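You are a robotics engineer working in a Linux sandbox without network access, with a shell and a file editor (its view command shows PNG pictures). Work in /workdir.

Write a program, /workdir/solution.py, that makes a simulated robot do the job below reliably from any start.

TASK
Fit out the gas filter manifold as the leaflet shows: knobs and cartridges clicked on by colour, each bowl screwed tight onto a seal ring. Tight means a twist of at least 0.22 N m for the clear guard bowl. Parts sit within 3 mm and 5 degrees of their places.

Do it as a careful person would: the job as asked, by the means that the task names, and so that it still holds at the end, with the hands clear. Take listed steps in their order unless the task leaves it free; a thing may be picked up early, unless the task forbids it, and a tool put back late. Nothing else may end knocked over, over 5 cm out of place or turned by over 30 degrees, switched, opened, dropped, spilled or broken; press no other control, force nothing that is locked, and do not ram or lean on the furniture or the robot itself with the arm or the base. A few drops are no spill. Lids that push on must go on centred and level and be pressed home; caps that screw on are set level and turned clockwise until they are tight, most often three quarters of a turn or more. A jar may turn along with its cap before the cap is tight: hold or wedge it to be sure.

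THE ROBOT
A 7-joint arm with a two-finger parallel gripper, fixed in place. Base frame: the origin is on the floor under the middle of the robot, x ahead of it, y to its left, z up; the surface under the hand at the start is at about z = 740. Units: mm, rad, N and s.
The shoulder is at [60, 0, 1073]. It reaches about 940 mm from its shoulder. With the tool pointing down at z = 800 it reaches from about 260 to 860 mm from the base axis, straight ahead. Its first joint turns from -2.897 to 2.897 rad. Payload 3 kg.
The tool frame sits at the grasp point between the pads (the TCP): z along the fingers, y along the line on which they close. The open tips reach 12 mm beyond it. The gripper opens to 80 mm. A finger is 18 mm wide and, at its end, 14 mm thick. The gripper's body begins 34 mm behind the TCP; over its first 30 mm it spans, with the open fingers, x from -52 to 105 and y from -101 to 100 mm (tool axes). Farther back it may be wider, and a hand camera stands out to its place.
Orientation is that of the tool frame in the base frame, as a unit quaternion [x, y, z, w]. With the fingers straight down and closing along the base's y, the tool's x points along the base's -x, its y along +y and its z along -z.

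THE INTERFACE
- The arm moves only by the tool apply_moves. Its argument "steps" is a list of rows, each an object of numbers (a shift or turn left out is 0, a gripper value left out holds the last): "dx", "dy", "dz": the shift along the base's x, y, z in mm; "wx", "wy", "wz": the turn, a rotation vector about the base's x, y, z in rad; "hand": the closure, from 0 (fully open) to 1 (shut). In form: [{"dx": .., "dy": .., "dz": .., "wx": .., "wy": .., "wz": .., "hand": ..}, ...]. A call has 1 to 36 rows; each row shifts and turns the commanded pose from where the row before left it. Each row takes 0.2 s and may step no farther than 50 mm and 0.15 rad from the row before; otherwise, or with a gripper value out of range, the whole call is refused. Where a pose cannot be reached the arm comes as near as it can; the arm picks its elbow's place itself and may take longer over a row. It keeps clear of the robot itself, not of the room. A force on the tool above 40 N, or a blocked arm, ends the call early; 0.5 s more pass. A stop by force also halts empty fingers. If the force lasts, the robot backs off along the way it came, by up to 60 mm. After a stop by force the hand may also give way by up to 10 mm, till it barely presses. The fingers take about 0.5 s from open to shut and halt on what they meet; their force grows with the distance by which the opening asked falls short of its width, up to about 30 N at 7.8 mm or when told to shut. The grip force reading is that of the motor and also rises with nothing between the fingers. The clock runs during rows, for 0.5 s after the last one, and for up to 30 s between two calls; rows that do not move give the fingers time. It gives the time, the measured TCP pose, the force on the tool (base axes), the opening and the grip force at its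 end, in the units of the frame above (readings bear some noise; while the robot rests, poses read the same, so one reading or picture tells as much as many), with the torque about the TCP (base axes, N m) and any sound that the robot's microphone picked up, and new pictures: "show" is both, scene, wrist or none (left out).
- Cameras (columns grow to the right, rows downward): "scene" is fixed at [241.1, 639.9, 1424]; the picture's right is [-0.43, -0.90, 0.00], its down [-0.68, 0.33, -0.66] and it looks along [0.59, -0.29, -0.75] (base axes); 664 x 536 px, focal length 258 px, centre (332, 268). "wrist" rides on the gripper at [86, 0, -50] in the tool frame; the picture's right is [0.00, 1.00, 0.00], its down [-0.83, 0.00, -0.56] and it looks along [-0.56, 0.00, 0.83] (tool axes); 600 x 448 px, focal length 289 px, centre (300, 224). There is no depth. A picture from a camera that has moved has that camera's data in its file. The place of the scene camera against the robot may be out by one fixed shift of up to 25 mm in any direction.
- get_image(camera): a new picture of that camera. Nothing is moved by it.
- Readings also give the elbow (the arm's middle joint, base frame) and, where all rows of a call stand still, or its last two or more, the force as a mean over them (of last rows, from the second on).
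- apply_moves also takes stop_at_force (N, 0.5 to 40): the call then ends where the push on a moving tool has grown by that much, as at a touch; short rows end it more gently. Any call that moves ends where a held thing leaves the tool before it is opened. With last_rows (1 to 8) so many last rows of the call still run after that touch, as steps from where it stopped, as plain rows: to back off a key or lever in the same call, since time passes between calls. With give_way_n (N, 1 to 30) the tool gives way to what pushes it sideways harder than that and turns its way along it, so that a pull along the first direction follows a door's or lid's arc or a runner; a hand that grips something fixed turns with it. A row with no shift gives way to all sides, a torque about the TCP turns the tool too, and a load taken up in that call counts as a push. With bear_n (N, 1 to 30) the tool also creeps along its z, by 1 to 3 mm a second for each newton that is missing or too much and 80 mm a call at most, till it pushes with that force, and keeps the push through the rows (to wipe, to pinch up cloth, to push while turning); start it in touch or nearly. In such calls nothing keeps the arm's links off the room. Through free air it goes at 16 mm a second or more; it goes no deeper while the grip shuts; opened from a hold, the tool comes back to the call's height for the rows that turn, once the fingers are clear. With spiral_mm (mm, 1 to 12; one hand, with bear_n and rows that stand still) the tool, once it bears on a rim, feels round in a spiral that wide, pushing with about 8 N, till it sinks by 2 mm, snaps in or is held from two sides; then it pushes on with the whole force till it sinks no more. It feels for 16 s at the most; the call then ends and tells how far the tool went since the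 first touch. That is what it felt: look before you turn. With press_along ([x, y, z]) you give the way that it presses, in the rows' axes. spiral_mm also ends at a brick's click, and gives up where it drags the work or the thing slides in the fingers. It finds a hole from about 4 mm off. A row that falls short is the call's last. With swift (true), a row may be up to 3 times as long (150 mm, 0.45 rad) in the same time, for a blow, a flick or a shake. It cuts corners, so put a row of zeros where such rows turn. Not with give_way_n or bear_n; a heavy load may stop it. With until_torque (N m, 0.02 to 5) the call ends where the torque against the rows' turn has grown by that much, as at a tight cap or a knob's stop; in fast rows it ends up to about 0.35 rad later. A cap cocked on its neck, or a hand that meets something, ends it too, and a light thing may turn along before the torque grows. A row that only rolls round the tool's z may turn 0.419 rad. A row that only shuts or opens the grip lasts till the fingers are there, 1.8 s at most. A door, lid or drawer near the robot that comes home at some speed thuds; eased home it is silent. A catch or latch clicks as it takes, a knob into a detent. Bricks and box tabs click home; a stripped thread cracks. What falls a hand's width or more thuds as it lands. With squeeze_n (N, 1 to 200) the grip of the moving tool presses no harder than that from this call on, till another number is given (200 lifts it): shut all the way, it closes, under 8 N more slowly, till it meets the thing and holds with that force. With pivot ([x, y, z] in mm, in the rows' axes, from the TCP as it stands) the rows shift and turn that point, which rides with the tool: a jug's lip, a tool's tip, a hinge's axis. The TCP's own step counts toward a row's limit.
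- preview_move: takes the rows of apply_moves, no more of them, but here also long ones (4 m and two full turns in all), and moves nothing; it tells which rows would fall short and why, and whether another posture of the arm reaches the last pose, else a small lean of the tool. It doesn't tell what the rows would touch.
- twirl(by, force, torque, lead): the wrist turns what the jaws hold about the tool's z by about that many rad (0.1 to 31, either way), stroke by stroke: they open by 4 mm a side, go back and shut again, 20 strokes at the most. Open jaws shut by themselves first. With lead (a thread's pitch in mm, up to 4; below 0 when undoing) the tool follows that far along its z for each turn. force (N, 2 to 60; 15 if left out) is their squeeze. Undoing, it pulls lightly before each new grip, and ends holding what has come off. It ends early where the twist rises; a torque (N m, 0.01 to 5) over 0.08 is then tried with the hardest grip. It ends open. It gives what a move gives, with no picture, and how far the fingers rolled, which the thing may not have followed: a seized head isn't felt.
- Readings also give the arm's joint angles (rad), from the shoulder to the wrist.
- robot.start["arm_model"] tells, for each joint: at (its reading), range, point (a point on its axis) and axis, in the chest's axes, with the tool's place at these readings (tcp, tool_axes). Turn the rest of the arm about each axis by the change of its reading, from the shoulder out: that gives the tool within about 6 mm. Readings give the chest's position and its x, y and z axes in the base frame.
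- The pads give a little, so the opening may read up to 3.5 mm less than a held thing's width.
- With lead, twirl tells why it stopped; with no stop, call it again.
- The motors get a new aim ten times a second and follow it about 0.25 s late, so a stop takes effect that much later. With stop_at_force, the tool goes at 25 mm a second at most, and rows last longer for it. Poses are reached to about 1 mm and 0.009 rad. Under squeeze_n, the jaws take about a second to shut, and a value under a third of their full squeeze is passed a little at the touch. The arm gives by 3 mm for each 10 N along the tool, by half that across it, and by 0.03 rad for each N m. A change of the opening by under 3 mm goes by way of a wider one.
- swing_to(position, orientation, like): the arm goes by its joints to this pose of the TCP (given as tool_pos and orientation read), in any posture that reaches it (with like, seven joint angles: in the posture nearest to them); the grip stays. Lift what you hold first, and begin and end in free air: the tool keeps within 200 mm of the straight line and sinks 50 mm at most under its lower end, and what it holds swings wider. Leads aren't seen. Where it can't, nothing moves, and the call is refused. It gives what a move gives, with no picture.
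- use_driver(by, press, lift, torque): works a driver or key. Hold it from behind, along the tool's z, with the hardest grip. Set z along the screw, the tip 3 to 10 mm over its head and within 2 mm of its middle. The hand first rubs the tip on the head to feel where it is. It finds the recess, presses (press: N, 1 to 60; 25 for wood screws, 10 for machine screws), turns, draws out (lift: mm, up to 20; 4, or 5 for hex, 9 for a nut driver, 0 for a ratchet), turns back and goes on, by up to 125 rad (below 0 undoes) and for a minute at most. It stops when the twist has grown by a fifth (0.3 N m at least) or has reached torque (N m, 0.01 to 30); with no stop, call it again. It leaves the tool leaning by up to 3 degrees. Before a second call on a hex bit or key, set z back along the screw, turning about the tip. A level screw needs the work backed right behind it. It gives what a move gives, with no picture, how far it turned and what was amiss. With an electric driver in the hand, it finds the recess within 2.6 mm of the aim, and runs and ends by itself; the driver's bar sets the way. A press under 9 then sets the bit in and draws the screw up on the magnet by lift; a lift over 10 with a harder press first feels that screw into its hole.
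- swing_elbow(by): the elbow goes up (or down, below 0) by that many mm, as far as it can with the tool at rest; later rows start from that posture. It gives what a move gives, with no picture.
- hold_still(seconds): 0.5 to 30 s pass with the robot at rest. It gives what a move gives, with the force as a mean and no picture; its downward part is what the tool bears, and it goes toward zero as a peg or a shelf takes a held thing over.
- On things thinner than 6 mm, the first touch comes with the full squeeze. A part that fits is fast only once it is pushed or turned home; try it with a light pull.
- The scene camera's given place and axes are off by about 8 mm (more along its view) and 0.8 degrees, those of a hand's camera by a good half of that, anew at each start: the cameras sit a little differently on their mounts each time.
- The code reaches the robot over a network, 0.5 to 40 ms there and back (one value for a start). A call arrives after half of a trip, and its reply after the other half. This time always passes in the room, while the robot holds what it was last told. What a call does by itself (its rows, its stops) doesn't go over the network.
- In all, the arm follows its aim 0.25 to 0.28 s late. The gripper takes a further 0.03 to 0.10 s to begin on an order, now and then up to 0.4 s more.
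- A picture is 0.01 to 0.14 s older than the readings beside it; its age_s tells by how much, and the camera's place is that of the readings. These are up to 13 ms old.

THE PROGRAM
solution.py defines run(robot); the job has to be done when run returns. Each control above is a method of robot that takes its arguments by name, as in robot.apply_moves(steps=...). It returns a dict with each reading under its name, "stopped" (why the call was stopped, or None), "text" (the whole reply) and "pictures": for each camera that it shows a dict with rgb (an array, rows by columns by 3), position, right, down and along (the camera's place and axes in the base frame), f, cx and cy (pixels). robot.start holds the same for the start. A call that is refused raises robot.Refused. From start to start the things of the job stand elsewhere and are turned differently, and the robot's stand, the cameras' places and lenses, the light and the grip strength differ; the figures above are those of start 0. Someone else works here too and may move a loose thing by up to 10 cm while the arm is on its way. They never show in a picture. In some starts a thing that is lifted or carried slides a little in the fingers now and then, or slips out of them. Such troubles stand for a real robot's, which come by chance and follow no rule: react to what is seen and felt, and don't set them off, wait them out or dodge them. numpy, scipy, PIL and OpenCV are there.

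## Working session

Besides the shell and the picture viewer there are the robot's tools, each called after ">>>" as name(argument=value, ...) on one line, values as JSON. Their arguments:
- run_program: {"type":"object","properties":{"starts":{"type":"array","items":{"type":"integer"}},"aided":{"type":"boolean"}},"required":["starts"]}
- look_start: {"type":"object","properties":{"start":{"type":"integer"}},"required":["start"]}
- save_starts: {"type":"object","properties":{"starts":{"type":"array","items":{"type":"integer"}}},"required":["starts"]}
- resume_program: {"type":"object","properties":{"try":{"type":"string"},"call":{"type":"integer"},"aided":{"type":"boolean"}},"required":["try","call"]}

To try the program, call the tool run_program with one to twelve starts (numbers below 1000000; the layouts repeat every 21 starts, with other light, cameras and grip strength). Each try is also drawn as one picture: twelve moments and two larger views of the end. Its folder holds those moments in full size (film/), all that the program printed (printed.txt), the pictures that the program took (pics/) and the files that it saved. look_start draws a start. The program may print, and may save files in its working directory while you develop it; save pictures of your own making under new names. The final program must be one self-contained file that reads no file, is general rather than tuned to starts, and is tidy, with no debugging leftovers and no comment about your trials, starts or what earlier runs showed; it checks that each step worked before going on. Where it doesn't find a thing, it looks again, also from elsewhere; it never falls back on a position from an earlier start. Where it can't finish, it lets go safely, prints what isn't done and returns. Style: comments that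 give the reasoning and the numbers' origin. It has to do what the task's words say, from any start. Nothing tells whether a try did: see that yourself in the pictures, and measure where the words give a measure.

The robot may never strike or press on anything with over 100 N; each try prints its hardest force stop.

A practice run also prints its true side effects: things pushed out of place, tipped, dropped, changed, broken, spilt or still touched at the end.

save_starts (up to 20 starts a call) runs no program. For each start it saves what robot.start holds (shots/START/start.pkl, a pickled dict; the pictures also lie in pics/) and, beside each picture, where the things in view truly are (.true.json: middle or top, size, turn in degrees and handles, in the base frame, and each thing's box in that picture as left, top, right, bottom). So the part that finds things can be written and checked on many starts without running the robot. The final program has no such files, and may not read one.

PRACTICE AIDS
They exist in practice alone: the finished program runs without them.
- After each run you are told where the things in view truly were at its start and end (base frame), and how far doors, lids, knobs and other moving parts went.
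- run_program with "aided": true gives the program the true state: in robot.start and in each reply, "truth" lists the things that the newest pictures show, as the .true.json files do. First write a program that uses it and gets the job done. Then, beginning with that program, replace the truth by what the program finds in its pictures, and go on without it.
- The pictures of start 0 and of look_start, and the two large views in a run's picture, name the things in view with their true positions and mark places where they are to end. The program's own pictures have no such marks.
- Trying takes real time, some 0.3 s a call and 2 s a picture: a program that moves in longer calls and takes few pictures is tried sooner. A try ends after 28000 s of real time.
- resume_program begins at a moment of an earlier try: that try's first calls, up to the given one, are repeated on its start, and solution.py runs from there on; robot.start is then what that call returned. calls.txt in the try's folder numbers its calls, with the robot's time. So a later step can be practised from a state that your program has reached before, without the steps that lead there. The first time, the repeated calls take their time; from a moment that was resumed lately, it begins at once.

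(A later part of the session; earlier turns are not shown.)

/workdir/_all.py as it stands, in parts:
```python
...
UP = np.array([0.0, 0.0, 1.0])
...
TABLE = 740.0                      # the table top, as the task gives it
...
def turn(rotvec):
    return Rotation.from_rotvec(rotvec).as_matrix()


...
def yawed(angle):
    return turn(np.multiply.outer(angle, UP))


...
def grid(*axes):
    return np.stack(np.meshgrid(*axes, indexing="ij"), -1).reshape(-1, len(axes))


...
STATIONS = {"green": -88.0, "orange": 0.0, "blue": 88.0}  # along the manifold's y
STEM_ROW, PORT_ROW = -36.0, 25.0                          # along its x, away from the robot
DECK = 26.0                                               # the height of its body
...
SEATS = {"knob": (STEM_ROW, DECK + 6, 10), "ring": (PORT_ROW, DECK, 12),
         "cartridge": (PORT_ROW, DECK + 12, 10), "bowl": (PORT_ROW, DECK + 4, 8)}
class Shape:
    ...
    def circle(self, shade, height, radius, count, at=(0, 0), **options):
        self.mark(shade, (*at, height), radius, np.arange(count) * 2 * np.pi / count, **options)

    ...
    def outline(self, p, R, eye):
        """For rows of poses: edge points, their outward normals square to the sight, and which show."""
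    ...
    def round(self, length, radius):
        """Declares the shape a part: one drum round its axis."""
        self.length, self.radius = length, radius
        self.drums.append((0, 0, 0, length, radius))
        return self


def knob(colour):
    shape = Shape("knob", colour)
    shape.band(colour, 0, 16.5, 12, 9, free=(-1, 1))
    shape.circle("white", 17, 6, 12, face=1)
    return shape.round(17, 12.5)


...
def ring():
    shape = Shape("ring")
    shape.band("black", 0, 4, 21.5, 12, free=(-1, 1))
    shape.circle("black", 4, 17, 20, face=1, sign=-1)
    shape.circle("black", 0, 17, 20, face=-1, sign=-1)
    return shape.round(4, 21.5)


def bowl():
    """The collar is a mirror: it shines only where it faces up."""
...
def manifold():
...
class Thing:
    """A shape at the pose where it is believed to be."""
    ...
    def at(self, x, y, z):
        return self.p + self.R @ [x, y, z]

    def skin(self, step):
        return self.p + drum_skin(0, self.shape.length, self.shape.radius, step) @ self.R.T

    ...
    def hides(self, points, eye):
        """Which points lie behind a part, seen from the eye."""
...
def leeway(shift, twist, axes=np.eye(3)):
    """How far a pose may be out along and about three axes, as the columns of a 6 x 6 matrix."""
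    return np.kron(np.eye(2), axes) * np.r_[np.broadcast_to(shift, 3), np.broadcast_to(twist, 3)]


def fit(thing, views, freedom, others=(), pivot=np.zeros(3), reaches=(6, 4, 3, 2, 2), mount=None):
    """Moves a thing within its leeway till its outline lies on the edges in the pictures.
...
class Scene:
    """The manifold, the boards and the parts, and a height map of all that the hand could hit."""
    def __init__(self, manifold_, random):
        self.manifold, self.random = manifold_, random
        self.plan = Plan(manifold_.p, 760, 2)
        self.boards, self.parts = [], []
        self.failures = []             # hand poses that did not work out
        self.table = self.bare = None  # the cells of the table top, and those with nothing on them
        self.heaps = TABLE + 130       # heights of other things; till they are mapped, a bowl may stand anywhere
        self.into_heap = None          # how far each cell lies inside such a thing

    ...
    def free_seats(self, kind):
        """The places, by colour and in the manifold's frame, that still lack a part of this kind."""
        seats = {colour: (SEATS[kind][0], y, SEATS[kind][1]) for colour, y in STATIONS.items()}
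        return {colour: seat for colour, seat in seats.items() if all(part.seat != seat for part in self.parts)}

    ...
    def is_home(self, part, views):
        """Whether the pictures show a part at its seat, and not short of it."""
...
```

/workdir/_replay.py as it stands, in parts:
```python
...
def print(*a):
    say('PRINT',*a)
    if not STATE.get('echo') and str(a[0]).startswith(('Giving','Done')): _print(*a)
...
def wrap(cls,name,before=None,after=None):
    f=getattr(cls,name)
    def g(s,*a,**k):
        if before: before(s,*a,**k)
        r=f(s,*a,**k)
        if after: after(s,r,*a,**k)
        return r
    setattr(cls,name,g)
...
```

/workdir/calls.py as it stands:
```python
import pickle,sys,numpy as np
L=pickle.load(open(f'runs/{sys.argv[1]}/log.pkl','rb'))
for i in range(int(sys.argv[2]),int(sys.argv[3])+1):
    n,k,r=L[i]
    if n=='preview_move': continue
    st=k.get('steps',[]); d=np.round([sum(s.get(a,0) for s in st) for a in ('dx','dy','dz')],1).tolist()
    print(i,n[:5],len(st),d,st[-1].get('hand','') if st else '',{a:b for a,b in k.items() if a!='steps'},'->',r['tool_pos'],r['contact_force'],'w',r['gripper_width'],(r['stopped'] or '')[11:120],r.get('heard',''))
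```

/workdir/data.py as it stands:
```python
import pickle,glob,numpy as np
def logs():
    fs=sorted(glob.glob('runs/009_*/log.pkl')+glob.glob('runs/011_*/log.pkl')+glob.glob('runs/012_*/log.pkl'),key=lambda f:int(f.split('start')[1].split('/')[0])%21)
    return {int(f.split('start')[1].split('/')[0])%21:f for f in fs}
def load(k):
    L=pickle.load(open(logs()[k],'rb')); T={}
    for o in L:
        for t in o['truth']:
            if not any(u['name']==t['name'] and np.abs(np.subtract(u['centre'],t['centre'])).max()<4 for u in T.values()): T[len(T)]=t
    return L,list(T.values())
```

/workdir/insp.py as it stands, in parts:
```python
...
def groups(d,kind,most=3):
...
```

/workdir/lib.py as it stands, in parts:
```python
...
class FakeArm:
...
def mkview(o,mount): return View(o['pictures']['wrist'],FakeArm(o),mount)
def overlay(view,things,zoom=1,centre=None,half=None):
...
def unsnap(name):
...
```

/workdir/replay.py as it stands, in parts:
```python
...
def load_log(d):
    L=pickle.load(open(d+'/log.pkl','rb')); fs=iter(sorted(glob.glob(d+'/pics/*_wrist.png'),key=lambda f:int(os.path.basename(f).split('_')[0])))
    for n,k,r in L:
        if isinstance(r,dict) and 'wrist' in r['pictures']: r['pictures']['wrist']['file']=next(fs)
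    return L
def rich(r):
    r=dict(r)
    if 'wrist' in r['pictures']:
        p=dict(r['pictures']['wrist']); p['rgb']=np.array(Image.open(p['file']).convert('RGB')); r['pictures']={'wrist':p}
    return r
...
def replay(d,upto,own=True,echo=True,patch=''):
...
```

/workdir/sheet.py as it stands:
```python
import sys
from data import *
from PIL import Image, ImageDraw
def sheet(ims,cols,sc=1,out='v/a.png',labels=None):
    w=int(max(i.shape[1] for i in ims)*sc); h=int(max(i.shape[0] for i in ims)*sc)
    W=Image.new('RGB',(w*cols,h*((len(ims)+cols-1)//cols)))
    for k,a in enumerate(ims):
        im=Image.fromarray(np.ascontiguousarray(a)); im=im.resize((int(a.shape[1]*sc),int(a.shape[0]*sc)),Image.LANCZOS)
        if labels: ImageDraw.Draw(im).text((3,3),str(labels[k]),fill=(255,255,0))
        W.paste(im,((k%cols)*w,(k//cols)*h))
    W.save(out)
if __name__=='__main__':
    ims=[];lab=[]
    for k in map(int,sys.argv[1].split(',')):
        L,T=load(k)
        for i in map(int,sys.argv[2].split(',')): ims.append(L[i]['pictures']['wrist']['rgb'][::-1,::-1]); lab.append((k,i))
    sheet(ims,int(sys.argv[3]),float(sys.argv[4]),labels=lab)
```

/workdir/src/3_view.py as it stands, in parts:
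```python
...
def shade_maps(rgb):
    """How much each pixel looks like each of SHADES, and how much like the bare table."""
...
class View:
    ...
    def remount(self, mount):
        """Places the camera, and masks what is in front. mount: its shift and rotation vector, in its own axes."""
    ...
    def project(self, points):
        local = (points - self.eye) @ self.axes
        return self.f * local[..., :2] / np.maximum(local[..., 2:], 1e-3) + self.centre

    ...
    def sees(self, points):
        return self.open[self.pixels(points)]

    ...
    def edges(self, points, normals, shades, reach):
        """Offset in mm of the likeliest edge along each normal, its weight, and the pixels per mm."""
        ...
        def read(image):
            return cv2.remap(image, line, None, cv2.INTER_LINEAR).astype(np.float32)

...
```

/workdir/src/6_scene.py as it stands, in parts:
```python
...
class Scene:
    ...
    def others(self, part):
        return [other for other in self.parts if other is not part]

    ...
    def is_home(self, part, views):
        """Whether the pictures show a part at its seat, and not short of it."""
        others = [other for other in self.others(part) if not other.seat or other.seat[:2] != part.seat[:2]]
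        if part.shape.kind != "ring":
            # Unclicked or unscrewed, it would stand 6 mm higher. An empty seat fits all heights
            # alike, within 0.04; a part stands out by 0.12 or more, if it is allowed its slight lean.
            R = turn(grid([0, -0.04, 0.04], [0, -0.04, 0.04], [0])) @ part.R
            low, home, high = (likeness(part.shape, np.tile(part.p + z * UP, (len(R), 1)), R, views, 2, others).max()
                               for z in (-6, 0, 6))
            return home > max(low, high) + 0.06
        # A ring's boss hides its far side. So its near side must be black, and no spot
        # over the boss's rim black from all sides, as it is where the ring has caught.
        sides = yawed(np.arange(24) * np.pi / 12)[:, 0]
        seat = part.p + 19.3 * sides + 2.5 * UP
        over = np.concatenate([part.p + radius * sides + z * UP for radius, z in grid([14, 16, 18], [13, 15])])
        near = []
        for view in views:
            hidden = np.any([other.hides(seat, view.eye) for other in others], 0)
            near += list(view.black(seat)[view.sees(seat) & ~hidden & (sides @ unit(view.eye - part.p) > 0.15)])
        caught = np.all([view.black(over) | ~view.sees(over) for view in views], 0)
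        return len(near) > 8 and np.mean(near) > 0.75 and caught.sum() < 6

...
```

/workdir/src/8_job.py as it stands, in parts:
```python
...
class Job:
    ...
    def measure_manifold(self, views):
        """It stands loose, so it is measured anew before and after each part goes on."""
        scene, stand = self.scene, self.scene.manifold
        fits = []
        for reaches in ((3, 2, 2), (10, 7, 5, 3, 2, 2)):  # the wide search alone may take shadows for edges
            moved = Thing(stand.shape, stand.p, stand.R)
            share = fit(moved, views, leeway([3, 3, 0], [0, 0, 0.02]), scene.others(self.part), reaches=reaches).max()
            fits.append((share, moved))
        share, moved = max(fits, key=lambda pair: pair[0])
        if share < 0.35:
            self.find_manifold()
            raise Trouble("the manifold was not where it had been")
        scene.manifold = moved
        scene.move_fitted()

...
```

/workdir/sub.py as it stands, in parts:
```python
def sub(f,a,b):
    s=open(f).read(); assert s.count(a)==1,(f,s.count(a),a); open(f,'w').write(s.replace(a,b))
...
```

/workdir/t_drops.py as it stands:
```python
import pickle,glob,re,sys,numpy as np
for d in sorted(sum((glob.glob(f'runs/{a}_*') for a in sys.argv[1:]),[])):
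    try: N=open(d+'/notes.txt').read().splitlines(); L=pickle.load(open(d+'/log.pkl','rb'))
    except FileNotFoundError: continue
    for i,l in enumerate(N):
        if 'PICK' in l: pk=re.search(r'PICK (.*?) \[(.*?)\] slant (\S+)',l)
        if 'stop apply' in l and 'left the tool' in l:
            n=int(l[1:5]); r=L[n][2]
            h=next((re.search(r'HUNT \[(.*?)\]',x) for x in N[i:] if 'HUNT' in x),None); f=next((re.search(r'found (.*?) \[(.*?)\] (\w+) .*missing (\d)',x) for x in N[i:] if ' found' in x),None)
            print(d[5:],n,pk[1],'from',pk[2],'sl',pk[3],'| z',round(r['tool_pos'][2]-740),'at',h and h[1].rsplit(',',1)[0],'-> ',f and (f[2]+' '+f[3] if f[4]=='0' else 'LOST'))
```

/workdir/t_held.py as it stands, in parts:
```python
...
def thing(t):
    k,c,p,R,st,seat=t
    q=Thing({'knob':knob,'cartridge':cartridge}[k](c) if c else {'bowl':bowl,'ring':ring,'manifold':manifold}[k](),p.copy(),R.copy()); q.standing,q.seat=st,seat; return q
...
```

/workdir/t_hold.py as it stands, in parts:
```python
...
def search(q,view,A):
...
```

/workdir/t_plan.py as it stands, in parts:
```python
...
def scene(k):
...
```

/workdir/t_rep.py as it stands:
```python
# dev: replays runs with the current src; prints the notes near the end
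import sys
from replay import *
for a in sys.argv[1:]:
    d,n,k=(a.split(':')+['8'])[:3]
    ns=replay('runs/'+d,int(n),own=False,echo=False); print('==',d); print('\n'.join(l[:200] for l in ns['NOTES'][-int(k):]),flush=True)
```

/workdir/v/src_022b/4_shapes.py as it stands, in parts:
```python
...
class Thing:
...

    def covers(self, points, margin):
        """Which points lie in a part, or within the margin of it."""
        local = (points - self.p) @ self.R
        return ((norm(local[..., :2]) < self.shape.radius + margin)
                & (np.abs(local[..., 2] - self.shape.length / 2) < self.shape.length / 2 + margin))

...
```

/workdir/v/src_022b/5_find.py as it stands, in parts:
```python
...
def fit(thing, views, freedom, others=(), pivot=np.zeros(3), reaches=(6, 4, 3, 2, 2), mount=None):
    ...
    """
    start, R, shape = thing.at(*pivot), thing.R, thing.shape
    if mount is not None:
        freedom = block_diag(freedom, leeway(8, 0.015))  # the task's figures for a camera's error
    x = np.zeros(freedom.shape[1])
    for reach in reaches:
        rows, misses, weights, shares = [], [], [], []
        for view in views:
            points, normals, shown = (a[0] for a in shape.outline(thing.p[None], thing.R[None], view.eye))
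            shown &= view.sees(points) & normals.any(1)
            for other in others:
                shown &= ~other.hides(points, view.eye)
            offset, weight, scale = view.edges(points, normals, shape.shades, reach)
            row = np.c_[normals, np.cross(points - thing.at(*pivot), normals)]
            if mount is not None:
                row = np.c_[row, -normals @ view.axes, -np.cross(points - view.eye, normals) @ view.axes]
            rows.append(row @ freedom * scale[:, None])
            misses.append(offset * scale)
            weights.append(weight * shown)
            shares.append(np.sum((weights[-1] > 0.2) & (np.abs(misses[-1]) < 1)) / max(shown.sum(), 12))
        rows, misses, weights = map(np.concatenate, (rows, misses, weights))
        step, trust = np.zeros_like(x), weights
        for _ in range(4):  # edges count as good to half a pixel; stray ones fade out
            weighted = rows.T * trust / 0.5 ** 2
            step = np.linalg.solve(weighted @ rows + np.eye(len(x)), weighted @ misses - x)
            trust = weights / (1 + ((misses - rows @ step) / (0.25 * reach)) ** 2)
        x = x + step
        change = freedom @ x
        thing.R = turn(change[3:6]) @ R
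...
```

View /workdir/v/a.png

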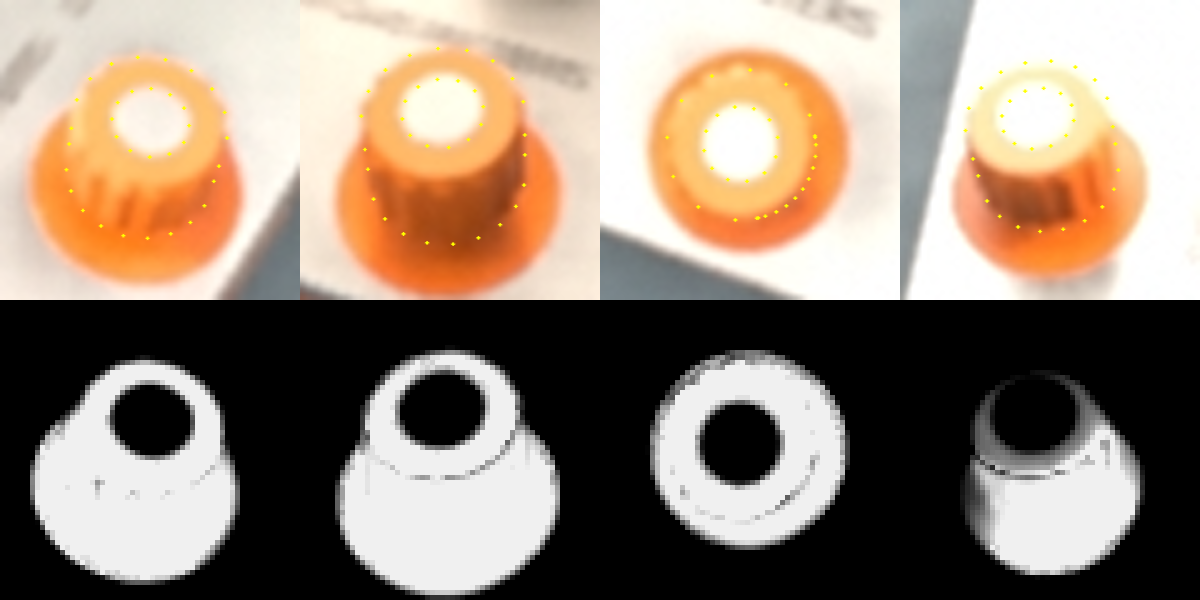

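```bash
cd /workdir && export OMP_NUM_THREADS=1; cat > t_insp7.py <<'EOF'
import insp
from insp import *
mk={'knob':knob,'cartridge':cartridge,'bowl':lambda c:bowl(),'ring':lambda c:ring()}
_l=likeness; H=[]
def likeness(*a):
    r=_l(*a); H.append(r.max()); return r
import lib; lib.likeness=likeness
LEVEL=float(sys.argv[1]); D={}
def bright(v):
    if LEVEL:
        g=LEVEL/np.median(v.rgb[v.bare>200][:,1]); im=cv2.GaussianBlur(np.float32(v.rgb)*g*[1.05,1,0.95],(0,0),0.9)
        v.rgb=np.uint8(np.clip(im,0,255)); v.maps,v.bare=shade_maps(np.float32(v.rgb))
for d in sorted(glob.glob('runs/021_*')+glob.glob('runs/020_start5*')):
    for i,kind in enumerate(SEATS):
        n,V,M,T=list(groups(d,kind,9))[-1]
        for v in V: bright(v)
        S=Scene(M,None)
        for k in list(SEATS)[:i+1]:
            for c,s in S.free_seats(k).items(): S.parts.append(Thing(mk[k](c),M.at(*s),M.R,s))
        tests=[(kind,q) for q in S.parts if q.shape.kind==kind and kind!='ring']
        tests+=[(kind+' high',Thing(q.shape,q.p-6*UP,q.R,q.seat)) for _,q in tests]
        nxt={'ring':'cartridge','cartridge':'bowl'}.get(kind)
        if nxt: tests+=[('no '+nxt,Thing(mk[nxt](c),M.at(*s),M.R,s)) for c,s in S.free_seats(nxt).items()]
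        for name,q in tests:
            H.clear(); S.is_home(q,V); D.setdefault(name,[]).append((H[1],H[1]-max(H[0],H[2])))
for k,v in D.items(): v=np.array(v); print(LEVEL,k,'home',np.percentile(v[:,0],[0,10,50,100]),'margin',np.percentile(v[:,1],[0,10,50,100]))
EOF
python3 t_insp7.py 0 > v/o0.txt & python3 t_insp7.py 185 > v/o1.txt; wait; cat v/o0.txt v/o1.txt; sed -n '/ 421 /,/ 480 /p' runs/023_start125/notes.txt | cut -c1-170 | head -50; sed -n '/^\[ 4[2-8][0-9]/p' runs/023_start125/notes.txt | cut -c1-170 | head -60
```

```text
0.0 knob home [0.63 0.64 0.65 0.68] margin [0.18 0.21 0.25 0.31]
0.0 knob high home [0.34 0.35 0.39 0.46] margin [-0.33 -0.29 -0.26 -0.18]
0.0 no cartridge home [0.01 0.02 0.03 0.07] margin [-0.04 -0.02 -0.    0.02]
0.0 cartridge home [0.62 0.68 0.72 0.76] margin [0.13 0.16 0.23 0.32]
0.0 cartridge high home [0.34 0.37 0.45 0.54] margin [-0.36 -0.33 -0.29 -0.21]
0.0 no bowl home [0.05 0.07 0.1  0.15] margin [-0.06 -0.04 -0.01  0.03]
0.0 bowl home [0.54 0.55 0.57 0.6 ] margin [0.16 0.2  0.23 0.27]
0.0 bowl high home [0.3  0.3  0.33 0.37] margin [-0.29 -0.27 -0.25 -0.2 ]
185.0 knob home [0.6  0.63 0.64 0.67] margin [0.15 0.19 0.25 0.3 ]
185.0 knob high home [0.34 0.35 0.39 0.45] margin [-0.3  -0.29 -0.26 -0.15]
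185.0 no cartridge home [0.01 0.02 0.03 0.12] margin [-0.05 -0.02 -0.01  0.01]
185.0 cartridge home [0.57 0.62 0.67 0.75] margin [0.1  0.15 0.21 0.3 ]
185.0 cartridge high home [0.32 0.35 0.43 0.54] margin [-0.32 -0.3  -0.24 -0.2 ]
185.0 no bowl home [0.05 0.07 0.11 0.16] margin [-0.07 -0.04 -0.01  0.03]
185.0 bowl home [0.54 0.56 0.58 0.61] margin [0.17 0.19 0.22 0.27]
185.0 bowl high home [0.29 0.31 0.34 0.38] margin [-0.28 -0.27 -0.24 -0.18]
[ 420    924] swing
[ 422    926]   held bowl w 40.20 slide 0.00
[ 423    928]   held bowl w 40.20 slide 0.00
[ 427    934]   held bowl w 40.20 slide 0.00
[ 430    940]   held bowl w 40.20 slide 0.00
[ 433    947]   held bowl w 40.20 slide 0.00
[ 436    954]   held bowl w 40.20 slide 0.00
[ 439    963]   held bowl w 40.20 slide 0.00
[ 442    970]   held bowl w 40.20 slide 0.00
[ 442    970] calibration shares [95.0, 100.0, 83.0, 97.0, 100.0]
[ 442    970] PRINT Trying again: the manifold was not where it had been.
[ 442    970] GOAL seat [25.0, 88.0, 89.0] 0
[ 445    979]   held bowl w 40.20 slide 0.00
[ 446    981]   held bowl w 40.20 slide 0.00
[ 451    989] swing
[ 453    991]   held bowl w 40.20 slide 0.00
[ 456    998]   held bowl w 40.20 slide 0.00
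[ 459   1004]   held bowl w 40.20 slide 0.00
[ 462   1011]   held bowl w 40.20 slide 0.00
[ 465   1020]   held bowl w 40.20 slide 0.00
[ 468   1026]   held bowl w 40.20 slide 0.00
[ 468   1026] calibration shares [100.0, 100.0, 58.0, 97.0, 100.0]
[ 468   1026] PRINT Trying again: the manifold was not where it had been.
[ 468   1026] GOAL seat [25.0, 88.0, 89.0] 0
[ 471   1035]   held bowl w 40.20 slide 2.50
[ 471   1035]   manifold moved [-0.8, 2.4, 0.0] share [42.0, 42.0]
[ 474   1043]   held bowl w 40.20 slide 0.00
[ 474   1043]   manifold moved [0.0, -1.3, 0.0] share [75.0, 67.0]
[ 476   1046]   insert miss [-0.2, -0.2, 0.2]
[ 477   1048] stop apply_moves stopped in row 6: the force on the tool changed by as much as was aske [0.1, 1.4, -0.9] z 888.90
[ 477   1048]   above 8.30 tips 103.41
[ 477   1048] FEEL
[ 484   1072]   manifold moved [-1.4, -0.1, 0.0] share [100.0, 100.0]
```

```bash
cd /workdir && export OMP_NUM_THREADS=1; grep -n "PICK bowl\|GOAL" runs/023_start125/notes.txt | tail -8 | cut -c1-150; python3 - <<'EOF'
from replay import *
import pickle
ns=replay('runs/023_start125',416,own=True,echo=False,patch='''
KEEP=[]
wrap(Job,'measure_manifold',before=lambda j,v:KEEP.append((STATE['n'],v[-1].rgb,j.scene.manifold.p,j.scene.manifold.R,[c for c in v[-1].in_front])))
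''')
print('\n'.join(ns['NOTES'][-8:]))
j=ns['JOB']; s=j.scene
th=lambda t:dict(kind=t.shape.kind,colour=t.shape.colour,p=t.p,R=t.R,standing=t.standing,seat=t.seat,drums=t.shape.drums)
pickle.dump(dict(mount=j.mount,manifold=th(s.manifold),boards=[th(b) for b in s.boards],parts=[th(q) for q in s.parts],failures=s.failures,
  maps={k:getattr(s,k) for k in('table','bare','heaps','into_heap')},corner=s.plan.corner,grip=j.grip and th(j.grip)),open(f'v/snap_023_start125_416.pkl','wb'))
EOF
python3 calls.py 023_start125 408 424 | cut -c1-170; cat runs/02[23]_*/notes.txt | grep "manifold moved" | python3 -c "
import sys
v=sorted(max(eval(l[l.rindex('['):])) for l in sys.stdin); print(len(v),v[:40])"
```

```text
173:[ 348    605] PICK bowl [-25.0, 317.0, 69.0] slant 0 [0.0, 0.0, 110.0] R746 out0.0 sd0.0 roll0.0
177:[ 358    625] GOAL seat [25.0, -88.0, 89.0] 0
189:[ 373    747] PICK bowl [102.0, 187.0, 59.0] slant 0 [0.0, 0.0, 110.0] R766 out0.0 sd0.0 roll-0.0
193:[ 383    767] GOAL seat [25.0, 0.0, 89.0] 0
205:[ 404    890] PICK bowl [93.0, 405.0, 59.0] slant 30 [54.0, 0.0, 99.5] R891 out0.5 sd0.0 roll0.0
209:[ 416    911] GOAL seat [25.0, 88.0, 89.0] 0
221:[ 442    970] GOAL seat [25.0, 88.0, 89.0] 0
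233:[ 468   1026] GOAL seat [25.0, 88.0, 89.0] 0
[ 403    888] stop twirl the twist at the wrist rose to the torque asked for [-0.5, -0.3, -0.1] z 880.10
[ 403    888] twirl 6.96 5 [634.3, 210.3, 880.1] [-0.02, 0.0, 0.03]
[ 404    890] SEATED bowl
[ 404    890] PICK bowl [93.0, 405.0, 59.0] slant 30 [54.0, 0.0, 99.5] R891 out0.5 sd0.0 roll0.0
[ 408    898]   like bowl 0.92
[ 411    903]   like bowl 0.89
[ 416    911]  gripped w 40.20 grip [54.1, 0.0, 99.3]
[ 416    911] GOAL seat [25.0, 88.0, 89.0] 0
408 apply 1 [0.0, 0.0, 0.0]  {'show': 'wrist'} -> [708.6, 611.6, 961.5] [0.0, 0.2, -0.5] w 58.0  
409 apply 3 [-3.0, 2.1, 0.0]  {'stop_at_force': 8} -> [706.0, 613.9, 962.3] [0.3, -0.7, -0.8] w 58.0  
410 apply 13 [0.0, 0.0, -64.1]  {'stop_at_force': 5} -> [704.3, 612.4, 898.9] [-0.4, -0.4, -0.6] w 58.0  
411 apply 1 [0.0, 0.0, 0.0]  {'show': 'wrist'} -> [704.3, 612.4, 898.9] [0.5, 0.2, 0.9] w 58.0  
412 apply 2 [0.6, 1.6, 0.0]  {'stop_at_force': 8} -> [704.5, 614.5, 898.7] [0.4, -0.1, -1.0] w 58.0  
413 apply 12 [0.0, 0.0, -45.5]  {'stop_at_force': 4} -> [705.1, 615.4, 853.8] [0.1, -0.3, -0.1] w 58.0  
414 apply 2 [0.0, -0.8, -0.5]  {'stop_at_force': 8} -> [705.6, 614.0, 853.1] [-1.0, -0.6, 0.6] w 58.0  
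415 apply 1 [0, 0, 0] 1.0 {} -> [705.7, 613.9, 853.1] [-0.1, -0.7, -0.5] w 40.2  
416 apply 8 [0.0, 0.0, 15.0]  {'stop_at_force': 12} -> [705.6, 614.1, 867.3] [-0.7, -0.6, -0.9] w 40.2  
418 apply 33 [-73.0, -315.7, 132.2]  {} -> [631.9, 298.7, 1000.1] [0.1, -0.3, -1.6] w 40.2  
419 apply 2 [0.0, 0.0, 40.0]  {} -> [631.4, 297.6, 1040.3] [0.2, 0.1, -0.3] w 40.2  
420 swing 0 [0, 0, 0]  {'position': [632.8381732655456, 298.4420254364345, 1040.2700204912917], 'like': [0.5855714408605648, 0.1867255514871921, -0.05466203565750737, 2.0
421 apply 2 [0.0, 0.0, -40.2]  {} -> [632.6, 298.8, 1001.3] [0.3, -0.7, -0.7] w 40.2  
422 apply 1 [0.0, 0.0, 0.0]  {'show': 'wrist'} -> [632.8, 298.6, 1001.1] [-0.8, -0.3, -0.9] w 40.2  
423 apply 1 [0.0, 0.0, 0.0]  {'show': 'wrist'} -> [632.7, 298.7, 1001.2] [-0.2, -0.1, -0.6] w 40.2  
730 [42.0, 44.0, 45.0, 46.0, 47.0, 49.0, 50.0, 51.0, 51.0, 52.0, 56.0, 56.0, 57.0, 57.0, 57.0, 58.0, 59.0, 59.0, 59.0, 60.0, 61.0, 62.0, 62.0, 63.0, 63.0, 63.0, 63.0, 63.0, 64.0, 64.0, 65.0, 65.0, 66.0, 67.0, 67.0, 68.0, 68.0, 68.0, 68.0, 68.0]
```

```bash
cd /workdir && export OMP_NUM_THREADS=1; cat > t_x.py <<'EOF'
from lib import *
from replay import load_log,rich
S,mount=unsnap('023_start125_416'); L=load_log('runs/023_start125'); G=pickle.load(open('v/snap_023_start125_416.pkl','rb'))['grip']
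ims=[]
for i in (422,445,471,474):
    v=mkview(rich(L[i][2]),mount); A=FakeArm(L[i][2]); q=Thing(bowl(),A.p+A.R@G['p'],A.R@G['R']); v.in_front.append(q.skin(8)); v.remount(mount)
    M=S.manifold; others=[o for o in S.parts if o.seat]
    P,N,sh=(a[0] for a in M.shape.outline(M.p[None],M.R[None],v.eye)); sh&=v.sees(P)
    for o in others: sh&=~o.hides(P,v.eye)
    off,w,sc=v.edges(P,N,M.shape.shades,2)
    im=overlay(v,[],1)[::-1,::-1].copy()
    for u,g in zip(v.project(P[sh]),((w>0.2)&(np.abs(off*sc)<1))[sh]): cv2.circle(im,tuple(np.int32(u)),2,(0,255,0) if g else (255,0,0),-1)
    print(i,sh.sum(),(off*sc)[sh].round(1),w[sh].round(1)); ims.append(im[::-1,::-1])
sheet(ims,2,1)
EOF
python3 t_x.py
```

```text
422 6 [-0.8 -0.9 -0.6 -0.5 -0.3 -1.9] [1. 1. 1. 1. 0. 0.]
445 5 [-0.9 -0.8 -0.8 -0.4 -0.3] [1. 1. 1. 1. 0.]
471 6 [-0.3 -0.3 -0.3  0.1  0.2 -1.7] [1. 1. 1. 1. 1. 0.]
474 10 [-1.4 -1.4 -0.5  1.8 -2.  -1.5  0.1  1.7 -3.6 -1. ] [1. 1. 1. 1. 0. 1. 1. 1. 0. 0.]
```

View /workdir/v/a.png

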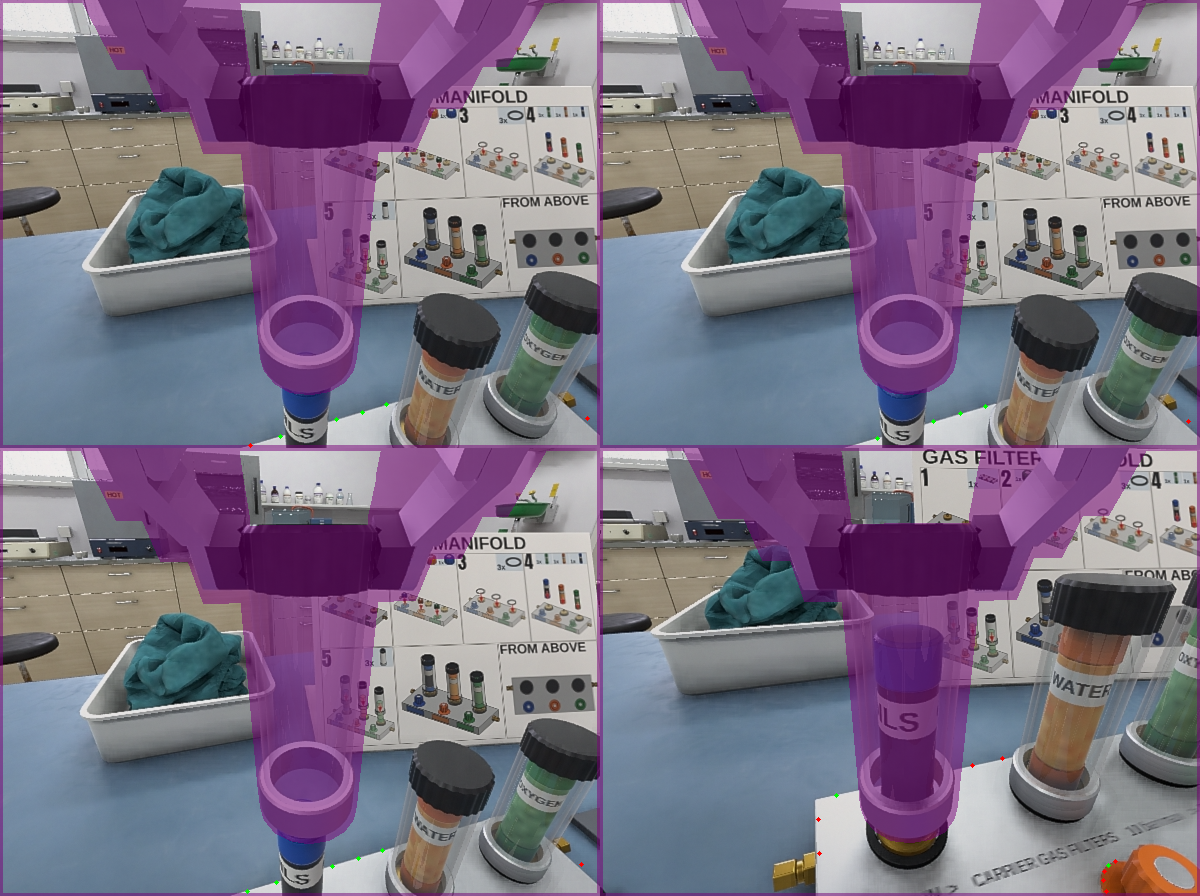

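```bash
cd /workdir && export OMP_NUM_THREADS=1; cat > t_x.py <<'EOF'
# empty knob seats, in the calibration views and in close hunts
from insp import *
out=[]
for d in sorted(glob.glob('runs/021_*')+glob.glob('runs/019_*')):
    notes=open(d+'/notes.txt').read().splitlines(); L=load_log(d)
    m=re.search(r'mount (\[.*?\]) (\[.*?\])',next(l for l in notes if 'SURVEY' in l)); mount=np.r_[eval(m[1]),np.array(eval(m[2]))/1000]
    n=int(next(l for l in notes if 'calibration' in l)[1:5])
    g=[r for i,(_,k,r) in enumerate(L[:n+1]) if isinstance(r,dict) and 'wrist' in r['pictures']][-5:]; V=[mkview(rich(r),mount) for r in g]
    t=next(t for t in g[0]['truth'] if t['name']=='filter manifold')
    M=Thing(manifold(),np.r_[t['centre'][:2],TABLE],yawed(np.radians(t['yaw']+90))); fit(M,V,leeway([3,3,0],[0,0,.02]),reaches=(3,2,2,2))
    R = turn(grid([0, -0.04, 0.04], [0, -0.04, 0.04], [0])) @ M.R
    for c,y in STATIONS.items():
        p=M.at(STEM_ROW,y,DECK+6)
        out.append([likeness(knob(c), np.tile(p + z * UP, (len(R), 1)), R, V, 2).max() for z in (-6,0,6)])
print(np.percentile(out,[0,50,100],axis=0))
EOF
python3 t_x.py; sed -n '/^\[ \(2[12][0-9]\|2[3-9][0-9]\|3[0-4][0-9]\)/p' runs/023_start118/notes.txt | grep -v "manifold\|like \(bowl\|.* cart\)" | cut -c1-150 | head -50
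```

```text
[[0.17 0.13 0.1 ]
 [0.24 0.19 0.14]
 [0.31 0.23 0.17]]
[ 212    399]   like ring 0.94
[ 214    405]   like ring 0.96
[ 218    413]  gripped w 41.40 grip [-0.9, -0.0, 14.4]
[ 218    413] GOAL seat [25.0, -0.0, 28.0] 0
[ 221    419] stop apply_moves stopped in row 11: the held thing left the tool; the commanded pose is [1.3, 0.0, 1.3] z 860.50
[ 221    419] PRINT Trying again: the arm was stopped on its way (stopped in row 11: the held thing left the tool; the commanded pose is now the measu
[ 222    420] HUNT [-135.0, 227.0, 108.0] ['ring']
[ 235    437]   like ring 0.78
[ 235    437]   like ring 0.86
[ 235    437]  found ring [-108.0, 278.0, 17.0] False missing 0
[ 235    437] PRINT Trying again: the ring is not in the fingers.
[ 247    456] INSPECT knob 4 True [0.33, 0.64, 0.36]
[ 247    456] INSPECT knob 4 True [0.42, 0.65, 0.39]
[ 247    456] INSPECT knob 4 True [0.39, 0.64, 0.37]
[ 247    456] INSPECT ring 4 False []
[ 247    456] HUNT [25.0, -88.0, 28.0] ['ring']
[ 251    465] swing
[ 262    477]   like ring 0.82
[ 262    477]  found ring [27.0, -87.0, 35.0] True missing 0
[ 262    477] PRINT Trying again: the ring does not sit right.
[ 274    496] INSPECT knob 4 True [0.33, 0.64, 0.37]
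[ 274    496] INSPECT knob 4 True [0.44, 0.64, 0.36]
[ 274    496] INSPECT knob 4 True [0.38, 0.65, 0.38]
[ 274    496] PICK ring [27.0, -87.0, 35.0] slant 0 [0.0, 0.0, 11.5] R553 out0.0 sd0.0 roll-0.1
[ 278    502]   like ring 0.79
[ 280    507]   like ring 0.76
[ 284    515]  gripped w 42.00 grip [-0.0, 0.0, 10.9]
[ 284    515] GOAL seat [25.0, -88.0, 28.0] 0
[ 288    521]   held ring w 42.00 slide -4.94 ASKEW [1.5, 0.4, -4.9] 13
[ 288    521] PRINT Trying again: the ring has gone askew in the fingers.
[ 288    521] GOAL stand [-152.0, 95.0, 2.0] 0
[ 292    534] swing
[ 294    535]   held ring w 42.00 slide 0.00
[ 296    538]   held ring w 42.00 slide 0.00
[ 304    556] swing
[ 315    568] INSPECT knob 4 True [0.33, 0.64, 0.36]
[ 315    568] INSPECT knob 4 True [0.45, 0.64, 0.37]
[ 315    568] INSPECT knob 4 True [0.39, 0.64, 0.38]
[ 315    568] PICK ring [-153.0, 96.0, 2.0] slant 0 [0.0, 0.0, 13.7] R499 out0.0 sd0.0 roll-0.0
[ 319    573]   like ring 1.00
[ 322    580]   like ring 1.00
[ 328    590]  gripped w 40.70 grip [-0.3, -0.0, 13.7]
[ 328    590] GOAL seat [25.0, -88.0, 28.0] 0
[ 331    597]   held ring w 40.70 slide 3.50
[ 333    600]   held ring w 40.70 slide 0.00
[ 335    603]   insert miss [-0.3, -0.2, 0.7]
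[ 339    613] stop apply_moves stopped in row 4: the force on the tool changed by as much as was aske [-1.8, -1.6, 0.9] z 778.40
[ 339    613]   above 2.20 tips 0.02
[ 342    617] SEATED ring
[ 342    617] PICK ring [-71.0, 398.0, 20.0] slant 15 [0.5, 0.0, 13.6] R786 out0.2 sd0.1 roll0.3
```

```bash
cd /workdir && export OMP_NUM_THREADS=1; python3 - <<'EOF'
from sub import *
S='src/6_scene.py'; F='src/5_find.py'
sub(S,'''            # Unclicked or unscrewed, it would stand 6 mm higher. An empty seat fits all heights
            # alike, within 0.04; a part stands out by 0.12 or more, if it is allowed its slight lean.
''','''            # Unclicked or unscrewed, it would stand 6 mm higher. An empty seat has a likeness
            # of up to 0.23, a part one of 0.5 or more if it is allowed its slight lean.
''')
sub(S,'return home > max(low, high) + 0.06','return home > max(low, high, 0.33)')
sub(F,'''            shares.append(np.sum((weights[-1] > 0.2) & (np.abs(misses[-1]) < 1)) / max(shown.sum(), 12))
''','''            lacking = max(12 - shown.sum(), 0)  # what a mere glimpse lacks speaks neither for nor against
            found = np.sum((weights[-1] > 0.2) & (np.abs(misses[-1]) < 1))
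            shares.append((found + 0.4 * lacking) / (shown.sum() + lacking))
''')
EOF
awk 'length>120' src/*.py; python3 t_106.py | head -9;  (python3 t_rep.py 023_start124:140:24 023_start125:424:5 > v/o0.txt & python3 t_rep.py 021_start59:60:17 023_start121:500:300 | grep -v "flip\|manifold moved\|insert\|stop \|above\|heard\|gripped\|GOAL\|twirl" > v/o1.txt; wait; cat v/o0.txt | cut -c1-130; head -40 v/o1.txt | cut -c1-130; tail -8 v/o1.txt)
```

```text
8
green knob (-36.0, -88.0, 32.0) True
orange knob (-36.0, 0.0, 32.0) True
blue knob (-36.0, 88.0, 32.0) True
bowl (25.0, -88.0, 30.0) True
blue cartridge (25.0, 88.0, 38.0) True
orange cartridge (25.0, 0.0, 38.0) False
orange cartridge [26.37 -0.59 45.48] [-0.34  0.55  0.77] False 0.7582954660735347
ring True
== 023_start124
[  98    174] heard snap
[  98    174] stop apply_moves stopped in row 22: the force on the tool changed by as much as was ask [-0.1, -0.4, 0.6] z 786.60
[  98    174]   above 0.00 tips 2.20
[ 100    177] SEATED green knob
[ 100    177] PICK blue knob [-49.0, -280.0, 18.0] slant 0 [0.0, 0.0, 18.5] R525 out0.0 sd0.0 roll-0.1
[ 105    184]   like blue knob 1.00
[ 105    184]   flip knob 1 home 1.00 short 0.79
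[ 107    190]   like blue knob 1.00
[ 110    197]  gripped w 23.40 grip [-0.4, 0.0, 18.4]
[ 110    197] GOAL seat [-36.0, 88.0, 40.0] 0
[ 114    206]   held blue knob w 23.40 slide 0.00
[ 114    206]   manifold moved [0.4, -0.5, 0.0] share [84.0, 84.0]
[ 116    209]   held blue knob w 23.40 slide 0.00
[ 116    209]   manifold moved [-0.2, 0.1, 0.0] share [85.0, 83.0]
[ 122    216]   insert miss [0.7, 0.1, 1.1]
[ 123    221] heard snap
[ 123    221] stop apply_moves stopped in row 22: the force on the tool changed by as much as was ask [0.5, 0.6, -2.7] z 790.10
[ 123    221]   above -0.30 tips 5.73
[ 125    224] SEATED blue knob
[ 138    239]   manifold moved [-0.2, -0.2, 0.0] share [71.0, 71.0]
[ 138    239] INSPECT knob 4 True [0.35, 0.65, 0.42]
[ 138    239] INSPECT knob 4 True [0.41, 0.59, 0.38]
[ 138    239] INSPECT knob 4 True [0.44, 0.61, 0.38]
[ 138    239] PICK ring [-81.0, 237.0, 20.0] slant 15 [0.5, 0.0, 13.6] R653 out0.2 sd0.2 roll0.8
DIVERGED at 424 preview_move apply_moves
== 023_start125
[ 416    911]  gripped w 40.20 grip [54.1, 0.0, 99.3]
[ 416    911] GOAL seat [25.0, 88.0, 89.0] 0
[ 420    924] swing
[ 422    926]   held bowl w 40.20 slide 0.00
[ 422    926]   manifold moved [-0.6, 4.8, 0.0] share [57.0, 60.0]
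== 021_start59
[  45     54]   like blue cartridge 0.70 err [0.1, -0.3, 0.5] tilt 0.00 / 0
[  45     54]   like green knob 0.86 err [0.1, -0.1, 0.5] tilt 0.00 / 0
[  45     54]   like orange knob 0.98 err [0.1, -0.1, 0.5] tilt 0.00 / 0
[  45     54]   like blue knob 0.98 err [0.1, 0.5, 0.5] tilt 0.00 / 0
[  45     54]   like ring 0.84 err [0.3, 0.1, 0.0] tilt 0.00 / 0
[  45     54]   like ring 0.84 err [0.3, -0.9, 0.0] tilt 0.00 / 0
[  45     54]   like ring 0.78 err [-0.3, 0.1, 0.0] tilt 0.00 / 0
[  45     54]   like bowl 0.83 err [0.3, 1.4, 0.5] tilt 0.00 / 0
[  45     54]   like bowl 0.77 err [0.5, 0.6, 0.5] tilt 0.00 / 0
[  45     54]   like bowl 0.69 err [1.0, 0.9, 1.4] tilt 91.40 / 91
[  45     54] SURVEY 12 mount [2.2, 4.6, 5.3] [-4.9, 6.6, 4.5] ['bowl:91']
[  45     54] PICK orange knob [-144.0, -228.0, 8.0] slant 0 [0.0, 0.0, 15.0] R442 out0.0 sd0.0 roll0.3
[  49     90]   like orange knob 1.00 err [0.5, 0.6, 0.5] tilt 0.00 / 0
[  51     96]   like orange knob 0.92 err [0.9, 0.7, 0.5] tilt 0.00 / 0
== 023_start121
[   6      9] swing
[  20     24] calibration shares [97.0, 98.0, 97.0, 99.0, 99.0]
[  31     35] swing
[  48     55]   like green cartridge 0.67
[  48     55]   like orange cartridge 0.71
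[  48     55]   like blue cartridge 0.75
[  48     55]   like green knob 0.96
[  48     55]   like orange knob 0.99
[  48     55]   like blue knob 0.99
[  48     55]   like ring 0.79
[  48     55]   like ring 0.81
[  48     55]   like ring 0.82
[  48     55]   like bowl 0.73
[  48     55]   like bowl 0.72
[  48     55]   like bowl 0.65
[  48     55] SURVEY 12 mount [-3.4, 3.0, -2.2] [9.9, 3.9, 3.2] []
[  48     55] PICK orange knob [-127.0, -212.0, 18.0] slant 0 [0.0, 0.0, 15.0] R423 out0.0 sd0.0 roll0.0
[  52     90]   like orange knob 1.00
[  54     96]   like orange knob 0.92
[  60    109]   held orange knob w 23.30 slide 2.50
[  62    111]   held orange knob w 23.30 slide 0.00
[  67    121] SEATED orange knob
[  67    121] PICK blue knob [-63.0, -265.0, 18.0] slant 0 [0.0, 0.0, 15.0] R492 out0.0 sd0.0 roll0.1
[  72    128]   like blue knob 1.00
[ 412   1016] INSPECT knob 4 True [0.42, 0.65, 0.39]
[ 412   1016] INSPECT knob 4 True [0.39, 0.65, 0.39]
[ 412   1016] INSPECT knob 4 True [0.45, 0.67, 0.38]
[ 412   1016] INSPECT bowl 4 True [0.3, 0.57, 0.34]
[ 412   1016] INSPECT bowl 4 True [0.35, 0.57, 0.36]
[ 412   1016] INSPECT bowl 4 True [0.32, 0.53, 0.33]
[ 412   1016] PRINT Done: all knobs, rings, cartridges and bowls are fitted.
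[ 413   1018] END real 112.14
```

```bash
cd /workdir && export OMP_NUM_THREADS=1; python3 - <<'EOF'
from sub import *
S='src/6_scene.py'; F='src/5_find.py'; J='src/8_job.py'; T='src/4_shapes.py'
sub(F,'''            lacking = max(12 - shown.sum(), 0)  # what a mere glimpse lacks speaks neither for nor against
            found = np.sum((weights[-1] > 0.2) & (np.abs(misses[-1]) < 1))
            shares.append((found + 0.4 * lacking) / (shown.sum() + lacking))
''','''            shares.append(np.sum((weights[-1] > 0.2) & (np.abs(misses[-1]) < 1)) / max(shown.sum(), 8))
''')
sub(F,'''            points, normals, shown = (a[0] for a in shape.outline(thing.p[None], thing.R[None], view.eye))
            shown &= view.sees(points) & normals.any(1)
            for other in others:
                shown &= ~other.hides(points, view.eye)
''','''            points, normals, shown = thing.outline(view, others)
''')
sub(T,'''    def covers(self, points, margin):''','''    def outline(self, view, others):
        """Its edge points and their normals, and which of them the view has in sight past the other things."""
        points, normals, shown = (a[0] for a in self.shape.outline(self.p[None], self.R[None], view.eye))
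        shown &= view.sees(points) & normals.any(1)
        for other in others:
            shown &= ~other.hides(points, view.eye)
        return points, normals, shown

    def covers(self, points, margin):''')
sub(J,'''        scene, stand = self.scene, self.scene.manifold
        fits = []
''','''        scene, stand, others = self.scene, self.scene.manifold, self.scene.others(self.part)
        if sum(stand.outline(view, others)[2].sum() for view in views) < 15:
            return  # a slanted hand may get only a glimpse of one edge, which would mislead
        fits = []
''')
sub(J,'''leeway([3, 3, 0], [0, 0, 0.02]), scene.others(self.part), reaches=reaches).max()''','''leeway([3, 3, 0], [0, 0, 0.02]), others, reaches=reaches).max()''')
EOF
cat > t_x.py <<'EOF'
import sys
from replay import *
for d in sys.argv[1:]:
    ns=replay('runs/'+d,2000,own=True,echo=False,patch='''
def count(j,views):
    n=[]
    for view in views:
        t=j.scene.manifold; points, normals, shown = (a[0] for a in t.shape.outline(t.p[None], t.R[None], view.eye)); shown &= view.sees(points) & normals.any(1)
        for other in j.scene.others(j.part): shown &= ~other.hides(points, view.eye)
        n.append(int(shown.sum()))
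    if j.part: C.append((j.part.shape.kind[0],*n))
C=[]
wrap(Job,'measure_manifold',before=count)
''')
    print(d,[c for c in ns['C'] if len(c)==3 or c[1]<15])
EOF
python3 t_x.py 023_start125 023_start117 & python3 t_x.py 023_start120 023_start122; wait
```

```text
023_start125 [('k', 112, 102), ('k', 75, 67), ('k', 81, 72), ('r', 73, 59), ('r', 79, 68), ('r', 58, 46), ('c', 99, 91), ('c', 57, 52), ('c', 85, 80), ('b', 98, 70), ('b', 68, 59), ('b', 6), ('b', 5), ('b', 6), ('b', 6, 9)]
023_start117 [('k', 105, 90), ('k', 54, 53), ('k', 96, 75), ('r', 69, 52), ('r', 84, 65), ('r', 54, 41), ('c', 93, 83), ('c', 56, 51), ('c', 80, 78), ('b', 90, 79), ('b', 42, 42), ('b', 44, 35)]
023_start120 [('k', 101, 89), ('k', 116, 106), ('k', 80, 69), ('r', 59, 47), ('r', 89, 76), ('r', 73, 58), ('c', 87, 74), ('c', 75, 63), ('c', 88, 85), ('b', 79, 57), ('b', 29, 25), ('b', 46, 36)]
023_start122 [('k', 124, 116), ('k', 76, 65), ('k', 79, 74), ('r', 78, 64), ('r', 93, 75), ('r', 92, 68), ('c', 91, 76), ('c', 89, 87), ('c', 64, 52), ('b', 93, 77), ('b', 73, 63), ('b', 48, 36)]
```

```bash
cd /workdir && cat runs/023_*/notes.txt | grep INSPECT | grep -v ring | python3 -c "
import sys,re,collections
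D=collections.defaultdict(list)
for l in sys.stdin:
    k=l.split('INSPECT')[1].split()[0]; h=eval(l[l.rindex('['):]); D[k].append(h[1])
for k,v in D.items(): print(k,len(v),sorted(v)[:8])"; sed -n '/^\[ \(51[0-9]\|52[0-9]\)/p' runs/023_start118/notes.txt | cut -c1-150; python3 t_drops.py 023 2>&1 | tail -12; grep -n "def find_parts" -A 14 src/6_scene.py
```

```text
knob 189 [0.39, 0.55, 0.55, 0.58, 0.59, 0.6, 0.61, 0.62]
cartridge 35 [0.64, 0.66, 0.67, 0.67, 0.67, 0.69, 0.69, 0.69]
bowl 33 [0.53, 0.54, 0.54, 0.55, 0.55, 0.56, 0.56, 0.57]
[ 514    930] stop apply_moves stopped in row 1: the held thing left the tool; the commanded pose is  [-1.0, 1.0, 1.1] z 861.60
[ 515    932] swing
[ 517    934] HUNT [-149.0, 24.0, 82.0] ['orange cartridge']
[ 527    950]   like orange cartridge 0.94
[ 527    950]  found orange cartridge [-196.0, -37.0, 13.0] False missing 0
[ 527    950] PRINT Trying again: the orange cartridge is not in the fingers.
023_start106 58 green knob from -119.0, -366.0, 18.0 sl 0 | z 81 at -114.0, -304.0 ->  -117.0, -357.0, 18.0 True
023_start106 271 blue cartridge from -30.0, -285.0, 57.0 sl 0 | z 111 at -31.0, -171.0 ->  -26.0, -183.0, 47.0 True
023_start118 221 ring from -79.0, 325.0, 20.0 sl -15 | z 120 at -135.0, 227.0 ->  -108.0, 278.0, 17.0 False
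023_start118 514 orange cartridge from 56.0, -475.0, 13.0 sl 45 | z 122 at -149.0, 24.0 ->  -196.0, -37.0, 13.0 False
124:    def find_parts(self, shape, count, views):
125-        """Adds up to so many parts of a shape, the plainest first."""
126-        def taken(point):
127-            return any(part.covers(point, 5) for part in self.parts)
128-
129-        for seat in self.free_seats("ring").values() if shape.kind == "ring" else ():
130-            part = Thing(shape, self.manifold.at(*seat), self.manifold.R, seat)
131-            if count and not taken(part.middle) and self.is_home(part, nearest_views(part.p, views)[:4]):
132-                self.parts.append(part)  # a ring can fall into place
133-                count -= 1
134-        plan = Plan(self.manifold.p, 700, 5)
135-        cells = self.plan.cells(plan.points(np.indices((plan.size,) * 2).transpose(1, 2, 0)))
136-        floor = np.where(self.table & (self.into_heap < 25), self.ground(), np.inf)[cells]
137-        size = {"ring": 39, "bowl": 30}.get(shape.kind, 20)
138-        heights = TABLE + np.arange(2, 140 if shape.length > 50 else 70, plan.cell)
```

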